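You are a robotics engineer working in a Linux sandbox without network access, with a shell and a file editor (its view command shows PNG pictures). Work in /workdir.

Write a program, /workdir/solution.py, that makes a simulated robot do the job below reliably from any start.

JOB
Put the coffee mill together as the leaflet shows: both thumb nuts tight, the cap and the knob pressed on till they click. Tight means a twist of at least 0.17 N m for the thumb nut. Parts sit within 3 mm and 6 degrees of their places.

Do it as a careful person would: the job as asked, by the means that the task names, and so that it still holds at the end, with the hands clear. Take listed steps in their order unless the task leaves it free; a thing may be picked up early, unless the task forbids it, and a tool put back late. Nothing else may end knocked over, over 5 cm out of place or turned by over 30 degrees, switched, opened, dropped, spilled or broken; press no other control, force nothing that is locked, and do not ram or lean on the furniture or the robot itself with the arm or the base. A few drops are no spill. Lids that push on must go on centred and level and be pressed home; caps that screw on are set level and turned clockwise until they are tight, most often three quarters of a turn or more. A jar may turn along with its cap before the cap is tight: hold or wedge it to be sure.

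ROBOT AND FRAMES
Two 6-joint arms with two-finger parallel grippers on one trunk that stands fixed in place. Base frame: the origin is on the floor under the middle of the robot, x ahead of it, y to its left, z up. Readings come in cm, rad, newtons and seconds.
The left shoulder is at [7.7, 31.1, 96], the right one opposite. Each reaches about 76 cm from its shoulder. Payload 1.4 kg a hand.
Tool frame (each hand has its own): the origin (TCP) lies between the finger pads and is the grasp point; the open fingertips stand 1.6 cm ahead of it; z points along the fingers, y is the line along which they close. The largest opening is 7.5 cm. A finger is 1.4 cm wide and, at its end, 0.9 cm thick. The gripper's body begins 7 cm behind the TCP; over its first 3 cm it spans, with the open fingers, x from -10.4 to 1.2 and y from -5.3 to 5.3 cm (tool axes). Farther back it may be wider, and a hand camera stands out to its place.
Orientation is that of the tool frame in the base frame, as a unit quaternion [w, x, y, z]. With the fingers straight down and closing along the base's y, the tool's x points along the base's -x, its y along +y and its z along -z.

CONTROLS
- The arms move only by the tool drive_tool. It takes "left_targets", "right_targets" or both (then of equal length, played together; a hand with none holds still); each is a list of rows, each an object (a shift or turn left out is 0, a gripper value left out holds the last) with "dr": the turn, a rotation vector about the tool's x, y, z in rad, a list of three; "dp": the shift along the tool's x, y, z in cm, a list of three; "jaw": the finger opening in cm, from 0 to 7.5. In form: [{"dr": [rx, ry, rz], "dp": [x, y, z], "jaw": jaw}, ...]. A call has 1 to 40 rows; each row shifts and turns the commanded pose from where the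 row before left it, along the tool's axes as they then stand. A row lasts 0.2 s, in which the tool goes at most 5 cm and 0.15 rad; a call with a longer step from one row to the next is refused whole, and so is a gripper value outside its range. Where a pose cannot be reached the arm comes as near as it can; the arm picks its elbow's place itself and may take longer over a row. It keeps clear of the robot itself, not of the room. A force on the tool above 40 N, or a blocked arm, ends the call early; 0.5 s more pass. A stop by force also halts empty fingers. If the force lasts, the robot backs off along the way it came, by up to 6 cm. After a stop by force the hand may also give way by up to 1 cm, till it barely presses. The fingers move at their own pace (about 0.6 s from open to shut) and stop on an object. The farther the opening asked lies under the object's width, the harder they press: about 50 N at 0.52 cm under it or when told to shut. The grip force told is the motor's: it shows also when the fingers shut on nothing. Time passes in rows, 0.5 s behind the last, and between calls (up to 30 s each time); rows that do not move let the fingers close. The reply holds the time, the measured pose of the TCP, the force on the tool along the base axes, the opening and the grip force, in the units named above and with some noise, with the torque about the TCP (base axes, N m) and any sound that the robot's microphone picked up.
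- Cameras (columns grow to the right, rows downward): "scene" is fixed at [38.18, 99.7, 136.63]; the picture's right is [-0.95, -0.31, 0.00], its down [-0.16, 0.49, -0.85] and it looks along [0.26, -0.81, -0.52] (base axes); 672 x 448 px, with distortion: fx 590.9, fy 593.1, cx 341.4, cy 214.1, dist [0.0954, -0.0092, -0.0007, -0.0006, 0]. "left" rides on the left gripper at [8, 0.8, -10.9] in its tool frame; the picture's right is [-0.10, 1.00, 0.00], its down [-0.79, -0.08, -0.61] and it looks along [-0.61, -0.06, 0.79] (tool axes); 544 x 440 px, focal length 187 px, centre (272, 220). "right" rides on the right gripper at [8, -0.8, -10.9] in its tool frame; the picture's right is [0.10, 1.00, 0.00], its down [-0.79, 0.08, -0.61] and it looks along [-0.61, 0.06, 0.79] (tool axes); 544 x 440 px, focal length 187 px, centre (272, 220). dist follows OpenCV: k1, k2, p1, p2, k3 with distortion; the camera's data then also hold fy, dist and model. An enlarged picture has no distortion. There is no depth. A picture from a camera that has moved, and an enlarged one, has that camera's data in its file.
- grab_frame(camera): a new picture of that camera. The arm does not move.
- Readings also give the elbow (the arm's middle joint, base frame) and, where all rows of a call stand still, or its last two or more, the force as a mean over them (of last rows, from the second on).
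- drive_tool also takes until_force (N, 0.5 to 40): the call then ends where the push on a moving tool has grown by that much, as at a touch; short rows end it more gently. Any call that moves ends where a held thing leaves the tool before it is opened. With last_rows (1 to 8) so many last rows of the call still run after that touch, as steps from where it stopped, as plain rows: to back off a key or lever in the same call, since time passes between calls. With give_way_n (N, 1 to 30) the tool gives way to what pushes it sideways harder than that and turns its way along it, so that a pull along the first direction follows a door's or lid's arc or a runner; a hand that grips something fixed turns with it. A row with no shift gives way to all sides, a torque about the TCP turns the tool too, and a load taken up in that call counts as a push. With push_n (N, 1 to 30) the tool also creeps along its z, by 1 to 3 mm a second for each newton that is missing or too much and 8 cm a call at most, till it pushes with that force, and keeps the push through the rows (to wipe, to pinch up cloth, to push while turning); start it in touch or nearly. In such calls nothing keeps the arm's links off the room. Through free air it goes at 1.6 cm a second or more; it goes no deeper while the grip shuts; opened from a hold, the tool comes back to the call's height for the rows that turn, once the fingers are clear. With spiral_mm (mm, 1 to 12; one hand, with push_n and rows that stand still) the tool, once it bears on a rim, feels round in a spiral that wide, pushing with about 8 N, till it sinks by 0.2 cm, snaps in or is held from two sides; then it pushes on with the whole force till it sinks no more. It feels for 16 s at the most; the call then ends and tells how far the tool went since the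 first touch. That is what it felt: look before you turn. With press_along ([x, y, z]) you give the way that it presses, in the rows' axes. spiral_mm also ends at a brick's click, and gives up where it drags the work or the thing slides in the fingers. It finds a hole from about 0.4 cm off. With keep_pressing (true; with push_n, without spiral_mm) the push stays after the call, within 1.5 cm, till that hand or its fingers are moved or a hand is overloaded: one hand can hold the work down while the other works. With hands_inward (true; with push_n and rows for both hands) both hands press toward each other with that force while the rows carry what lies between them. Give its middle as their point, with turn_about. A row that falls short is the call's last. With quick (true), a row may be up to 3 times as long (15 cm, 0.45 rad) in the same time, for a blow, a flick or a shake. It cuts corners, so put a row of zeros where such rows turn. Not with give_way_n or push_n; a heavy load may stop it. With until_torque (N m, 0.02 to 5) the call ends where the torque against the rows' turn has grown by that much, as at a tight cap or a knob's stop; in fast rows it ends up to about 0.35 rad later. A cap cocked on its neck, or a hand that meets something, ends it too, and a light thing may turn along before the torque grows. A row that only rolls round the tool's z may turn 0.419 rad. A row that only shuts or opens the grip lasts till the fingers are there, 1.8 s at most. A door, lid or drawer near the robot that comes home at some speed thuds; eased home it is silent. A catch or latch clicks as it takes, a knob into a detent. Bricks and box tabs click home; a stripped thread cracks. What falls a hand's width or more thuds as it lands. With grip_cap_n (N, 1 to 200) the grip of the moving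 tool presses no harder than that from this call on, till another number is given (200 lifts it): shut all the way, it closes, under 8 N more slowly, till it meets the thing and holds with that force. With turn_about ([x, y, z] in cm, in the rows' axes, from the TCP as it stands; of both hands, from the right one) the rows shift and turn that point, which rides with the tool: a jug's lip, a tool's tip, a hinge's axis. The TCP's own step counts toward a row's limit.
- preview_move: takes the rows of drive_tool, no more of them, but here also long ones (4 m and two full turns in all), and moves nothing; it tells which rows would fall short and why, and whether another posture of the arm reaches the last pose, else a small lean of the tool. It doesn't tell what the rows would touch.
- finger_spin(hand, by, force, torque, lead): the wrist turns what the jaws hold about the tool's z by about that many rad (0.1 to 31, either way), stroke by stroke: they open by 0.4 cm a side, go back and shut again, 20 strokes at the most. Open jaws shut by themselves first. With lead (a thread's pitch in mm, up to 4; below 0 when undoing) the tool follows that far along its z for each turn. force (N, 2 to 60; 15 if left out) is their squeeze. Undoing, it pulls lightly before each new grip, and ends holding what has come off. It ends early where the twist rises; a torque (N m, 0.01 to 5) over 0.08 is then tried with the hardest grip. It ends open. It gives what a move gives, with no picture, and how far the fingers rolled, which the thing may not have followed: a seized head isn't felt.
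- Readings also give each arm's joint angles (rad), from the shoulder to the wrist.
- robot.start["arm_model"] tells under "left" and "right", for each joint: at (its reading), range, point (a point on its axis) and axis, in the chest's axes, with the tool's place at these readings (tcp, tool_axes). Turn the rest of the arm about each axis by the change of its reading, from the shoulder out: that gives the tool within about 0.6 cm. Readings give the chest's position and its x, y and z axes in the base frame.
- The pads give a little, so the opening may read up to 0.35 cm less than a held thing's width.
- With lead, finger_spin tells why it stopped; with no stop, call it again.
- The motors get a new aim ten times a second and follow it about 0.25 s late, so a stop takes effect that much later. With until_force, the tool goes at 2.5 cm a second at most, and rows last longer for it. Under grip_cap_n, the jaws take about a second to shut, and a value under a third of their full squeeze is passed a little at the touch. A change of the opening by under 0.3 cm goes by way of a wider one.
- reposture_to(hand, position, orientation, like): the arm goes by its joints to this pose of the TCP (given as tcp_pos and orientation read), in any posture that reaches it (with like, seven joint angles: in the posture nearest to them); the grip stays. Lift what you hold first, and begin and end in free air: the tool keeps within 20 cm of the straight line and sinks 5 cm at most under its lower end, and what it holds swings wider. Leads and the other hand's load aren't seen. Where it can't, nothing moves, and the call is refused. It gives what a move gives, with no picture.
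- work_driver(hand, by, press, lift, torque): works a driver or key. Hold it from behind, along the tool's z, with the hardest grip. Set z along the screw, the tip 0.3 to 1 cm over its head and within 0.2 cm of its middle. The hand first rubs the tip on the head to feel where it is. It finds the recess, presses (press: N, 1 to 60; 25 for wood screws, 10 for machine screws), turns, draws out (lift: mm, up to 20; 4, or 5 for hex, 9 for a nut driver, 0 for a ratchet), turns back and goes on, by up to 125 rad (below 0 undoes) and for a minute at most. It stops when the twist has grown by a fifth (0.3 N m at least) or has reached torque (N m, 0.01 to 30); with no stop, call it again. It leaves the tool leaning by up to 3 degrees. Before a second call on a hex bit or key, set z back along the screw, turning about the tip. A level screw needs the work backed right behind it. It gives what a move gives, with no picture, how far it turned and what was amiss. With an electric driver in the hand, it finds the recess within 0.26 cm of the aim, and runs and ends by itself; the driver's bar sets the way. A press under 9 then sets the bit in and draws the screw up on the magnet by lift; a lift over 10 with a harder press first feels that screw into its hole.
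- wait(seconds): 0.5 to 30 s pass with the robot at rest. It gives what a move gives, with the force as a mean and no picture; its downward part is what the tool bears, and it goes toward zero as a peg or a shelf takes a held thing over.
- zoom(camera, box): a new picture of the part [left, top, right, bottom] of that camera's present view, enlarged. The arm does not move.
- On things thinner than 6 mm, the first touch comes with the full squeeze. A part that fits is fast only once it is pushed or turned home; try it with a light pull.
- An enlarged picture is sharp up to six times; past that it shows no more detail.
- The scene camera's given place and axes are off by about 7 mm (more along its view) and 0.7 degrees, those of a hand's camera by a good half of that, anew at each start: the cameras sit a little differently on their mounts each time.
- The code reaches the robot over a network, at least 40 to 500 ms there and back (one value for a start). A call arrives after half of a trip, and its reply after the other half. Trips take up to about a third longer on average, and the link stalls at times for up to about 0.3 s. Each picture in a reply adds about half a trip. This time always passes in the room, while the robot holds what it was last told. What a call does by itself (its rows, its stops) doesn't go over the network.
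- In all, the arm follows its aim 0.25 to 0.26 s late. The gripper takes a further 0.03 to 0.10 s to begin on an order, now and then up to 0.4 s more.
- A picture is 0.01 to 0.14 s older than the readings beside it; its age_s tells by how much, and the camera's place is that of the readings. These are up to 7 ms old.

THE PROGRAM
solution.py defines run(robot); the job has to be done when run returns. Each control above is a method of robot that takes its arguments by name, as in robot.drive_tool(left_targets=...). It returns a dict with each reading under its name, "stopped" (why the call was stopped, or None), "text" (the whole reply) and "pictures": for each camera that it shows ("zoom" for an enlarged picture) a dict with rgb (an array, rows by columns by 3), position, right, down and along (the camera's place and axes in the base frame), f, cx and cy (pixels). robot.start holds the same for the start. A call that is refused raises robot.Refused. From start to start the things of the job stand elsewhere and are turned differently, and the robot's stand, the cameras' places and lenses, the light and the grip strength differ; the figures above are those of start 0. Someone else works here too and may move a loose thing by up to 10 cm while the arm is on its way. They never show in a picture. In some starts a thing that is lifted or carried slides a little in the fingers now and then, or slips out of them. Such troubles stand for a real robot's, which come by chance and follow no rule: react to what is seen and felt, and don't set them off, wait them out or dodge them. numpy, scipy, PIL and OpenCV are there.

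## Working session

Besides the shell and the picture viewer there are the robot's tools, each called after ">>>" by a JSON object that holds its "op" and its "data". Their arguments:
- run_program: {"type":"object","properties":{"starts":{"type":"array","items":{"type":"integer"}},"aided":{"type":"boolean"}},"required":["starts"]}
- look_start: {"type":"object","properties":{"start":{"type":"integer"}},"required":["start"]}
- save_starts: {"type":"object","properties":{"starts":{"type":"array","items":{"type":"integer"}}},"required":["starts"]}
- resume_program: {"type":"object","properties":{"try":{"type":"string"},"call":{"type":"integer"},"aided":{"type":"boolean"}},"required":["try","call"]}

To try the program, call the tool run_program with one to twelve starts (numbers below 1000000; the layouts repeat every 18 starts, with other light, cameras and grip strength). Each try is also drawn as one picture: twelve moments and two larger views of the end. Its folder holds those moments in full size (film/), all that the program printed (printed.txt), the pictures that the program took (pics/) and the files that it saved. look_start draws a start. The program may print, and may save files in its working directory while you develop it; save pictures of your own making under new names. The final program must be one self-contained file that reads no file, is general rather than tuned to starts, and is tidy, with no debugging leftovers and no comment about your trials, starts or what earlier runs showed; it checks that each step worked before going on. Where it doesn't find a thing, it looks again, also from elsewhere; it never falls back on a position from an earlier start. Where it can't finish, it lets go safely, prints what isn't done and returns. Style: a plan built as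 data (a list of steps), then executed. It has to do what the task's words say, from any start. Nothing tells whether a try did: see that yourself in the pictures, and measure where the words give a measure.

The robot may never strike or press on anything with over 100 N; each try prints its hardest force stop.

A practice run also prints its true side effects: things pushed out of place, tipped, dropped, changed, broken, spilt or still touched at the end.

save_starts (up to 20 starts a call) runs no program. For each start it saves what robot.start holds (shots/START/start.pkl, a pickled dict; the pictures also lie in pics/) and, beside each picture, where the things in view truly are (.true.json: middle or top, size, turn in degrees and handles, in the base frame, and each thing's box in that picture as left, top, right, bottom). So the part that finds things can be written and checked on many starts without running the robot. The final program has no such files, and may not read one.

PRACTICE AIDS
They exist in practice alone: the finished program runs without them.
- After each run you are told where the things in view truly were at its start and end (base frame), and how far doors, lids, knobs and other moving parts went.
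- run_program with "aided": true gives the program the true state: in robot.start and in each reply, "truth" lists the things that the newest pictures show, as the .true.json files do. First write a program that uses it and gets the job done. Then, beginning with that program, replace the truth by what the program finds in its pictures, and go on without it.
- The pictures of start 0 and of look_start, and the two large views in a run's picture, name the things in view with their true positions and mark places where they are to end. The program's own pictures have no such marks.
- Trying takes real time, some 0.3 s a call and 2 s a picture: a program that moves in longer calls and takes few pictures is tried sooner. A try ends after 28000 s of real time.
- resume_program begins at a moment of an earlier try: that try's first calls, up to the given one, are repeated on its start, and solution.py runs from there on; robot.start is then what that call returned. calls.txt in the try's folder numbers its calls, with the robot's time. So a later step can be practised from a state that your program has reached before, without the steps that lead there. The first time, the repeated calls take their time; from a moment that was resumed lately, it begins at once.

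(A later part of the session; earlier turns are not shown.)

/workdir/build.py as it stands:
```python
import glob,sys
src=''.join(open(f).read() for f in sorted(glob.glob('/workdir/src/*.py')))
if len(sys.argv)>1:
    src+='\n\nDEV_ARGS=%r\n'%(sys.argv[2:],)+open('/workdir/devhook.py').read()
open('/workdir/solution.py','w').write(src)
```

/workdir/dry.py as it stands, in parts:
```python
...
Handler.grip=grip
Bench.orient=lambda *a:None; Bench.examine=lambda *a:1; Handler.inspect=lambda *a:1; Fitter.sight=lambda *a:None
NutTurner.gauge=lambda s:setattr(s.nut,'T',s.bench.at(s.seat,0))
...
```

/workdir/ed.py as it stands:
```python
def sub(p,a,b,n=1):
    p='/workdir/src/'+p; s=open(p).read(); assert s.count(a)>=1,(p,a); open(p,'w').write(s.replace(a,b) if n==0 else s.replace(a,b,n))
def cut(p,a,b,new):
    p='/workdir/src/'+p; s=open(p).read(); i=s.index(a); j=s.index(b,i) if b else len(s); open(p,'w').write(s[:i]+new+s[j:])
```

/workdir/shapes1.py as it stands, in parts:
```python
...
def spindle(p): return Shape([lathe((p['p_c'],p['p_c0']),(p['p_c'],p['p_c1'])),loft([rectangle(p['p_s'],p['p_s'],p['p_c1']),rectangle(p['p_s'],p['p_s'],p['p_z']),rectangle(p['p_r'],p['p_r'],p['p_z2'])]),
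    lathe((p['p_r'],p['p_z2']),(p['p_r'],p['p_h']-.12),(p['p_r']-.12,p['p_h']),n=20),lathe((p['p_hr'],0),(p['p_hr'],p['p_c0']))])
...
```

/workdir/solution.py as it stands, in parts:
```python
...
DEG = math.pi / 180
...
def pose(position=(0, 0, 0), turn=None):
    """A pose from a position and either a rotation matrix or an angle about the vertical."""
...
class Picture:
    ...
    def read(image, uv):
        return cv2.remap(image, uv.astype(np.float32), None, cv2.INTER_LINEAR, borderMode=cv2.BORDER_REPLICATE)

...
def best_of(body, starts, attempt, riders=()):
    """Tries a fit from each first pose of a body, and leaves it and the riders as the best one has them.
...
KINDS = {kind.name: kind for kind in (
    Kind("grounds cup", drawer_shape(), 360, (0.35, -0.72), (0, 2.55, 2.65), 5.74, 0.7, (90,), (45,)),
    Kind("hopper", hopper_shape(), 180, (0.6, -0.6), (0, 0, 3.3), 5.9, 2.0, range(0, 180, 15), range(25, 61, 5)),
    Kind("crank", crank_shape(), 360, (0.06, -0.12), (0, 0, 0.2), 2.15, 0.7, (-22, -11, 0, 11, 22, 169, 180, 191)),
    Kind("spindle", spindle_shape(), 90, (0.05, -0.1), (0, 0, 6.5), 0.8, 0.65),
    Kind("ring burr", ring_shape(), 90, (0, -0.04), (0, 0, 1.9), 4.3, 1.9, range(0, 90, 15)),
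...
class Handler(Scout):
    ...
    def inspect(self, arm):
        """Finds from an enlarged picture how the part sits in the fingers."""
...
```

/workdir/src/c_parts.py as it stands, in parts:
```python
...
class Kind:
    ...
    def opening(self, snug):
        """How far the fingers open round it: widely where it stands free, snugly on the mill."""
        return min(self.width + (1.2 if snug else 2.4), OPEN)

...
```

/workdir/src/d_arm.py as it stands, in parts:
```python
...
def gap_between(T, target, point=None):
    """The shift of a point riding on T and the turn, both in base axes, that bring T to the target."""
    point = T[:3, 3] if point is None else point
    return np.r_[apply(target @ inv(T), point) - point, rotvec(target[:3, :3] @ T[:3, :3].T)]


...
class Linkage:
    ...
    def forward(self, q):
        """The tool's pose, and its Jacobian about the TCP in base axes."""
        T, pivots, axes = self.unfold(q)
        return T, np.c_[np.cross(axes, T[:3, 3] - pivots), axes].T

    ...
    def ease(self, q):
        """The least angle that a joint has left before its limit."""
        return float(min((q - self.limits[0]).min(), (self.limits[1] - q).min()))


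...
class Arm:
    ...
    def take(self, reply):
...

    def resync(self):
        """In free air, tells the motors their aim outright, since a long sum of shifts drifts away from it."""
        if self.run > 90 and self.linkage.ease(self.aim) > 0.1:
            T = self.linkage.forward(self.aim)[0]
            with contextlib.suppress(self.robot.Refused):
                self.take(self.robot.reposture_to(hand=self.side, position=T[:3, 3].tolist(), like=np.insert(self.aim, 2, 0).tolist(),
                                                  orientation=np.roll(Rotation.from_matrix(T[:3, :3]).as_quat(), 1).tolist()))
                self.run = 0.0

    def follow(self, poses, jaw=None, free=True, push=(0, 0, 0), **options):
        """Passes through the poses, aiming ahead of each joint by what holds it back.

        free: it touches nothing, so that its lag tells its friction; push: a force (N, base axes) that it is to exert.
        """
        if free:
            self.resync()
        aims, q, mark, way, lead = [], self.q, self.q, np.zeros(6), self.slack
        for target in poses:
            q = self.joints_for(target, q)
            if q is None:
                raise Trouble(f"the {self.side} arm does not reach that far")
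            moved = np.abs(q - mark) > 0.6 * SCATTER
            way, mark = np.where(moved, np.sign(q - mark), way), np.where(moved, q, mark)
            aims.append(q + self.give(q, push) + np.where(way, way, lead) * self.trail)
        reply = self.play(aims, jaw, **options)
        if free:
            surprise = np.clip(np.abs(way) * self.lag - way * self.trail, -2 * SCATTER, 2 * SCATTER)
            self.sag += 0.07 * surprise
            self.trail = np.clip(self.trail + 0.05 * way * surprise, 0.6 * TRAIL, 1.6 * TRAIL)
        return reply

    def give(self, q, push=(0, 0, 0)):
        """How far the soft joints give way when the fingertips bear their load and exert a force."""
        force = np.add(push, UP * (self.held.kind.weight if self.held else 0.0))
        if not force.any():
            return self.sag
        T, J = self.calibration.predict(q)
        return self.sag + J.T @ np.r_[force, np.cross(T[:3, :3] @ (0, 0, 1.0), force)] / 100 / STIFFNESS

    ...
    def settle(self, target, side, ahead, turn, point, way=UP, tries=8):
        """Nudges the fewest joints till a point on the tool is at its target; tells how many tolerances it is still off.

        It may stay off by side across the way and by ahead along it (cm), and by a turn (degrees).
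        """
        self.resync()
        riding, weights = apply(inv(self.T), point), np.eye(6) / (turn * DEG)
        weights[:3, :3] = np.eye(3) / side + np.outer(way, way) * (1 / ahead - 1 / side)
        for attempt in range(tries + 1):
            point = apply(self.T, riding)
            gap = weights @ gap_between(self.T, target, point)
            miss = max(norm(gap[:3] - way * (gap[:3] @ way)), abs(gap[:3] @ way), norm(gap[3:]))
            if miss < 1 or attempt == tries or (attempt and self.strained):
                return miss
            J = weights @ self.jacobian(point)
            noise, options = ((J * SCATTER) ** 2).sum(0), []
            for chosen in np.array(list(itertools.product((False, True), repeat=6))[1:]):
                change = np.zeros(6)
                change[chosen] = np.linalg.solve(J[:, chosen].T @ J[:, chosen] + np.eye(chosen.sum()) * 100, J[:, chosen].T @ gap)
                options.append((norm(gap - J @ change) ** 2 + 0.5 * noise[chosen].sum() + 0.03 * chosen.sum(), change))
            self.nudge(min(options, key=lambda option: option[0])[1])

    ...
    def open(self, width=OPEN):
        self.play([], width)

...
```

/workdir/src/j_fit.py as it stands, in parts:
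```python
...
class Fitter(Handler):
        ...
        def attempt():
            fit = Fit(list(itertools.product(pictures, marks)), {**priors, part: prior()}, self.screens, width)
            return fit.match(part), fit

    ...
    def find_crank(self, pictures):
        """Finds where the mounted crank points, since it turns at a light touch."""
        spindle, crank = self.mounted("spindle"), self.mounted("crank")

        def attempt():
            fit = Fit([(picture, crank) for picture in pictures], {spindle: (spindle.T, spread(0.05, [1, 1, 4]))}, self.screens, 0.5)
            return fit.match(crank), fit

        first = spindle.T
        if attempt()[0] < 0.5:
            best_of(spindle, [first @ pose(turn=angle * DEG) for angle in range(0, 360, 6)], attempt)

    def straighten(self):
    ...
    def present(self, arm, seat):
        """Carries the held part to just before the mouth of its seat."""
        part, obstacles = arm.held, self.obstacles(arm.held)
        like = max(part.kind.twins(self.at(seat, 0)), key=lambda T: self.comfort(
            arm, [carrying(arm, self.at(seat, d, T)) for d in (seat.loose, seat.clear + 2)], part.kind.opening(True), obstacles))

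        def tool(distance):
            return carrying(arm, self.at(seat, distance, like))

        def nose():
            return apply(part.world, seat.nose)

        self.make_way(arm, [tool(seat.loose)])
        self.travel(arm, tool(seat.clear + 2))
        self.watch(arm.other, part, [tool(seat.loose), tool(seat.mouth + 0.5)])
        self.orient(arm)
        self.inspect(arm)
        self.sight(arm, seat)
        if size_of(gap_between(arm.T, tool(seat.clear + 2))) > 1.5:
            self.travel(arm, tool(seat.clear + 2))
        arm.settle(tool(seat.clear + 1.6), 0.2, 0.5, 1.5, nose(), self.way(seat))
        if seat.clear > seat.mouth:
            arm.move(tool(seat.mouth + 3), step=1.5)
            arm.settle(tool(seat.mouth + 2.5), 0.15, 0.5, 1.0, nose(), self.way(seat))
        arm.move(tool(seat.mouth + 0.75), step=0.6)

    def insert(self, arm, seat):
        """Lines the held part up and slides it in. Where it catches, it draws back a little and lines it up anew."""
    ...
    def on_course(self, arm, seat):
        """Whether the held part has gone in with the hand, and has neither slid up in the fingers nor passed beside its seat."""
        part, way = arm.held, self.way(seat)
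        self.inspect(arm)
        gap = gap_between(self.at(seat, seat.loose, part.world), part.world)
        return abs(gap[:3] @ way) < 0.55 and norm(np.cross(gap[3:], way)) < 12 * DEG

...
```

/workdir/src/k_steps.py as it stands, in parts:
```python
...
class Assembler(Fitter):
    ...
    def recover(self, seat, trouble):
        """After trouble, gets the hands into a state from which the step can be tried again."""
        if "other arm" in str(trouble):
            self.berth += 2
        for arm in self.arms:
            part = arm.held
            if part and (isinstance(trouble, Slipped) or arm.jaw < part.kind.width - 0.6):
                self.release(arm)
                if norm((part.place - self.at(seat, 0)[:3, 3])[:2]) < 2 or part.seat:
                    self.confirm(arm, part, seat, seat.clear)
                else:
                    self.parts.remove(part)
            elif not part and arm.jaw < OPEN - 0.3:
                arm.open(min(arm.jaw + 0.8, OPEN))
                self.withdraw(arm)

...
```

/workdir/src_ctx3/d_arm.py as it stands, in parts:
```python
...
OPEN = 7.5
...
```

```bash
cd /workdir; sleep 420; cat /tmp/d1.txt /tmp/d2.txt | cut -c1-260
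```

```text
0 ok rows 1270 gap 9.9 cpu 114 ds cup:l45(2.1) pindle:l40(2.6) e burr:l40(2.6) g burr:l40(1.5) spring:l25(1.5) hopper:r55(2.2) mb nut:l45(1.5) [l78] mb nut:l50(0.1) w47 [r80]  cover:l40(2.2) g ring:r50(-0.3) crank:l35(1.1) le cap:r50(0.8) k knob:r40(2.6)
2 ok rows 1276 gap 9.3 cpu 119 ds cup:l45(2.1) pindle:l35(2.7) e burr:l40(2.6) g burr:l40(1.5) spring:l25(1.5) hopper:l60(1.7) mb nut:l45(1.3) [l62] mb nut:l50(0.9) w47 [r84]  cover:l35(2.3) g ring:l45(0.1) crank:l45(0.7) le cap:l45(1.0) k knob:r40(2.6)
3 ok rows 1250 gap 9.4 cpu 113 ds cup:l45(2.1) pindle:l35(2.6) e burr:l40(2.6) g burr:l40(1.5) spring:l30(2.0) hopper:r55(2.2) mb nut:l45(2.2) [l78] mb nut:l50(0.8) w47 [r78]  cover:l40(2.2) g ring:r45(-1.2) crank:l35(1.1) le cap:r45(-0.1) k knob:r40(2.7)
10 ok rows 1336 gap 10.1 cpu 124 ds cup:l45(2.0) pindle:l35(2.6) e burr:l40(2.5) g burr:l40(1.3) spring:l30(2.0) hopper:r55(2.2) mb nut:l45(2.3) [l84] mb nut:l20(2.1) w41 [r64]  cover:l35(2.3) g ring:l45(-0.8) crank:l30(1.2) le cap:l45(0.0) k knob:r45(2.6)
11 ok rows 1311 gap 9.2 cpu 117 ds cup:l45(2.1) pindle:l35(2.7) e burr:l40(2.6) g burr:l40(1.4) spring:l25(1.5) hopper:r55(1.6) mb nut:l45(1.4) [l70] mb nut:l20(1.2) w41 [r80]  cover:l35(2.3) g ring:l50(-0.5) crank:l40(0.9) le cap:l50(0.8) k knob:r45(2.6)
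12 ok rows 1312 gap 8.0 cpu 118 ds cup:l45(1.9) pindle:l35(2.5) e burr:l40(2.5) g burr:l40(1.4) spring:l25(1.4) hopper:l55(2.1) mb nut:l40(1.7) [l84] mb nut:l25(1.6) [r54]  cover:l30(2.3) g ring:l35(0.6) crank:l30(1.2) le cap:l40(1.2) k knob:r50(2.4)
```

```bash
cd /workdir; sleep 500; cat /tmp/d1.txt /tmp/d2.txt | cut -c1-260 | awk '{print}' | sort -n | tail -16 | sed -E 's/ds cup.*hopper:/../'
```

```text
AttributeError: 'NoneType' object has no attribute 'project'
Traceback (most recent call last):
2 ok rows 1276 gap 9.3 cpu 119 ..l60(1.7) mb nut:l45(1.3) [l62] mb nut:l50(0.9) w47 [r84]  cover:l35(2.3) g ring:l45(0.1) crank:l45(0.7) le cap:l45(1.0) k knob:r40(2.6)
3 ok rows 1250 gap 9.4 cpu 113 ..r55(2.2) mb nut:l45(2.2) [l78] mb nut:l50(0.8) w47 [r78]  cover:l40(2.2) g ring:r45(-1.2) crank:l35(1.1) le cap:r45(-0.1) k knob:r40(2.7)
4 ok rows 1367 gap 8.8 cpu 128 ..r50(2.4) mb nut:l40(1.7) [l84] mb nut:l25(1.5) mb nut:r45(1.2) [r70]  cover:l30(2.3) g ring:l45(0.3) crank:l30(1.2) le cap:l40(1.2) k knob:r40
5 ok rows 1323 gap 9.9 cpu 130 ..l50(2.4) mb nut:l45(2.1) [l70] mb nut:l20(1.5) w41 [r84]  cover:l30(2.3) g ring:l40(-0.5) crank:l40(0.9) le cap:l35(0.4) k knob:r40(2.6)
8 ok rows 1159 gap 11.4 cpu 104 ..r45(2.5) mb nut:l45(2.2) [l70] mb nut:l50(0.8) w47 [r84]  cover:r40(2.3) g ring:r40(-0.9) crank:l40(0.9) le cap:r40(0.2) k knob:r35(2.7)
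9 ok rows 1268 gap 9.7 cpu 107 ..r55(2.2) mb nut:l40(1.6) [l84] mb nut:l25(1.0) [r74]  cover:l35(2.3) g ring:l45(0.0) crank:l30(1.2) le cap:l45(1.0) k knob:r40(2.6)
10 ok rows 1336 gap 10.1 cpu 124 ..r55(2.2) mb nut:l45(2.3) [l84] mb nut:l20(2.1) w41 [r64]  cover:l35(2.3) g ring:l45(-0.8) crank:l30(1.2) le cap:l45(0.0) k knob:r45(2.6)
11 ok rows 1311 gap 9.2 cpu 117 ..r55(1.6) mb nut:l45(1.4) [l70] mb nut:l20(1.2) w41 [r80]  cover:l35(2.3) g ring:l50(-0.5) crank:l40(0.9) le cap:l50(0.8) k knob:r45(2.6)
12 ok rows 1312 gap 8.0 cpu 118 ..l55(2.1) mb nut:l40(1.7) [l84] mb nut:l25(1.6) [r54]  cover:l30(2.3) g ring:l35(0.6) crank:l30(1.2) le cap:l40(1.2) k knob:r50(2.4)
13 ok rows 1276 gap 8.5 cpu 120 ..r60(1.7) mb nut:l45(1.5) [l74] mb nut:l20(1.2) w41 [r80]  cover:l35(2.3) g ring:l45(0.1) crank:l35(1.0) le cap:l45(1.0) k knob:r45(2.6)
14 ok rows 1223 gap 9.8 cpu 114 ..r50(2.2) mb nut:l45(1.5) [l78] mb nut:l50(0.1) w47 [r82]  cover:r45(2.1) g ring:r45(0.1) crank:r25(0.2) crank:l35(0.1) le cap:r45(1.0) k knob
15 ok rows 1290 gap 8.8 cpu 117 ..r45(2.5) mb nut:l40(1.7) [l84] mb nut:l30(1.4) mb nut:r40(1.2) [r68]  cover:r40(2.2) g ring:r40(0.2) crank:l40(1.1) le cap:r40(1.2) k knob:r4
16 ok rows 1215 gap 10.6 cpu 111 ..r45(2.5) mb nut:l40(1.6) [l76] mb nut:l30(1.4) mb nut:r40(1.3) [r80]  cover:r40(2.2) g ring:r40(0.2) crank:l40(1.1) le cap:r40(1.2) k knob:r
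17 ok rows 1330 gap 9.0 cpu 117 ..l45(2.6) mb nut:l45(1.5) [l78] mb nut:l20(1.7) w41 [r60]  cover:l30(2.3) g ring:l35(0.6) crank:l30(1.1) le cap:l30(1.4) k knob:l45(2.6) w41
```

```bash
cd /workdir; grep -B22 "AttributeError" /tmp/d1.txt | grep -E "in [a-z_]+$|Error" | head -12; export OMP_NUM_THREADS=1; sed -i 's/^Bench.orient=lambda \*a:None;/Scout.look_over=lambda *a:None; Fitter.find_crank=lambda *a:None; Bench.orient=lambda *a:None;/' dry.py; python dry.py 7 | cut -c1-600
```

```text
  File "solution_src", line 2008, in press_on
  File "solution_src", line 1849, in bring
  File "solution_src", line 1616, in fetch
  File "solution_src", line 1489, in find
  File "solution_src", line 1482, in look_round
  File "solution_src", line 1471, in look_over
  File "solution_src", line 1193, in find_part
AttributeError: 'NoneType' object has no attribute 'project'
7 FAIL press_on crank knob: the crank knob is nowhere to be seen rows 1153 gap 9.3 cpu 68 ds cup:l45(2.2) pindle:l35(2.7) e burr:l40(2.6) g burr:l40(1.5) spring:l30(1.4) hopper:r55(2.2) mb nut:l45(1.4) [l58] mb nut:l50(0.8) BLIND [r84]  cover:l50(2.0) g ring:r50(-0.4) crank:l45(0.6) le cap:r50(0.8)
```

```bash
cd /workdir; cat > /tmp/e4.py <<'E'
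exec(open('/workdir/ed.py').read())
cut('d_arm.py','    def resync(self):','    def follow(','''    def resync(self):
        """In free air, tells the motors outright to stay where they are, since a long sum of shifts drifts from its aim."""
        aim = self.q + self.give(self.q)
        if self.run > 90 and self.linkage.ease(aim) > 0.1:
            T = self.linkage.forward(aim)[0]
            with contextlib.suppress(self.robot.Refused):
                reply = self.robot.reposture_to(hand=self.side, position=T[:3, 3].tolist(), like=np.insert(aim, 2, 0).tolist(),
                                                orientation=np.roll(Rotation.from_matrix(T[:3, :3]).as_quat(), 1).tolist())
                self.aim, self.run = aim, 0.0
                self.take(reply)

''')
sub('d_arm.py','''        if free:
            self.resync()
        aims, q, mark, way, lead = [], self.q, self.q, np.zeros(6), self.slack
''','''        lead = self.slack
        if free:
            self.resync()
        aims, q, mark, way = [], self.q, self.q, np.zeros(6)
''')
sub('d_arm.py','''        self.resync()
        riding, weights''','''        riding, weights''')
sub('j_fit.py','''        first = spindle.T
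        if attempt()[0] < 0.5:
            best_of(spindle, [first @ pose(turn=angle * DEG) for angle in range(0, 360, 6)], attempt)
''','''        first, match = spindle.T, attempt()[0]
        turns = [first @ pose(turn=angle * DEG) for angle in range(0, 360, 6)]
        if match > 0.45 or best_of(spindle, turns, attempt)[0] < max(0.5, match + 0.15):
            spindle.T = first
''')
sub('j_fit.py','''        self.inspect(arm)
        gap = gap_between(self.at''','''        if seat.mouth - seat.loose < 1:
            self.inspect(arm)
        gap = gap_between(self.at''')
sub('j_fit.py','abs(gap[:3] @ way) < 0.55 and','-0.55 < gap[:3] @ way < 0.7 and')
sub('k_steps.py','''                arm.open(min(arm.jaw + 0.8, OPEN))
''','''                arm.open(max(arm.jaw, KINDS[seat.part].opening(True)))
''')
E
python /tmp/e4.py; cp -r src src_ctx9a; python build.py dev && python -c "
import ast;ast.parse(open('/workdir/solution.py').read())"; export OMP_NUM_THREADS=1; STEPS=7,9 python dry.py 3; pyflakes --version 2>/dev/null; rm -rf runs/0[01]*_*/ov runs/0[01]*_*/st
```

```text
3 ok rows 180 gap 14.1 cpu 11 mb nut:l45(2.2) [l78]
```

```bash
cd /workdir && ls && wc -l solution.py src/*.py && head -c 600 solution.py && ls runs | tail -5
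```

```text
G1.pkl
P1.pkl
Q1.pkl
__pycache__
build.py
cal0.pkl
cal1.pkl
cal12.pkl
cal15.pkl
cal2.pkl
cal4.pkl
cal6.pkl
cal9.pkl
dev0.py
devhook.py
devlib.py
devmore.py
dry.py
ed.py
exp
fr_012_start3.pkl
fr_013_start3.pkl
fr_014_start14.pkl
fr_014_start3.pkl
ideal.py
kin.py
lg.sh
m1.py
m10.py
m11.py
m12.py
m13.py
m2.py
m3.py
m4.py
m5.py
m6.py
m7.py
m8.py
m9.py
mont.py
pics
plot.py
rep.py
rp.py
runs
shapes0.py
shapes1.py
shapes2.py
shots
solution.py
src
src_ctx3
src_ctx5
src_ctx6
src_ctx7
src_ctx9a
st.py
start0
survey.pkl
t1.py
t10.py
t2.py
t3.py
t4.py
t5.py
t6.py
t7.py
t8.py
t9.py
truth0.pkl
v
  2233 solution.py
   210 src/a_geom.py
   251 src/b_fit.py
   155 src/c_parts.py
   377 src/d_arm.py
    62 src/e_search.py
   172 src/f_bench.py
   204 src/g_room.py
    63 src/h_scout.py
   149 src/i_hands.py
   234 src/j_fit.py
   210 src/k_steps.py
    53 src/z_run.py
  4373 total
import contextlib
import functools
import heapq
import itertools
import math
import re
from dataclasses import dataclass

import cv2
import numpy as np
from scipy.spatial.transform import Rotation

cv2.setNumThreads(1)


# ---------------------------------------------------------------- poses (cm, rad, 4 x 4 matrices)

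UP = np.array([0.0, 0.0, 1.0])
DEG = math.pi / 180


def norm(v):
    return float(np.linalg.norm(v))


def unit(v):
    return np.asarray(v, float) / norm(v)


def wrap(angle, period=2 * math.pi):
    return (angle + period / 2) % period - period / 2


def rot(vector):
    retu025_start56
025_start58
025_start63
025_start70
026_start25
```

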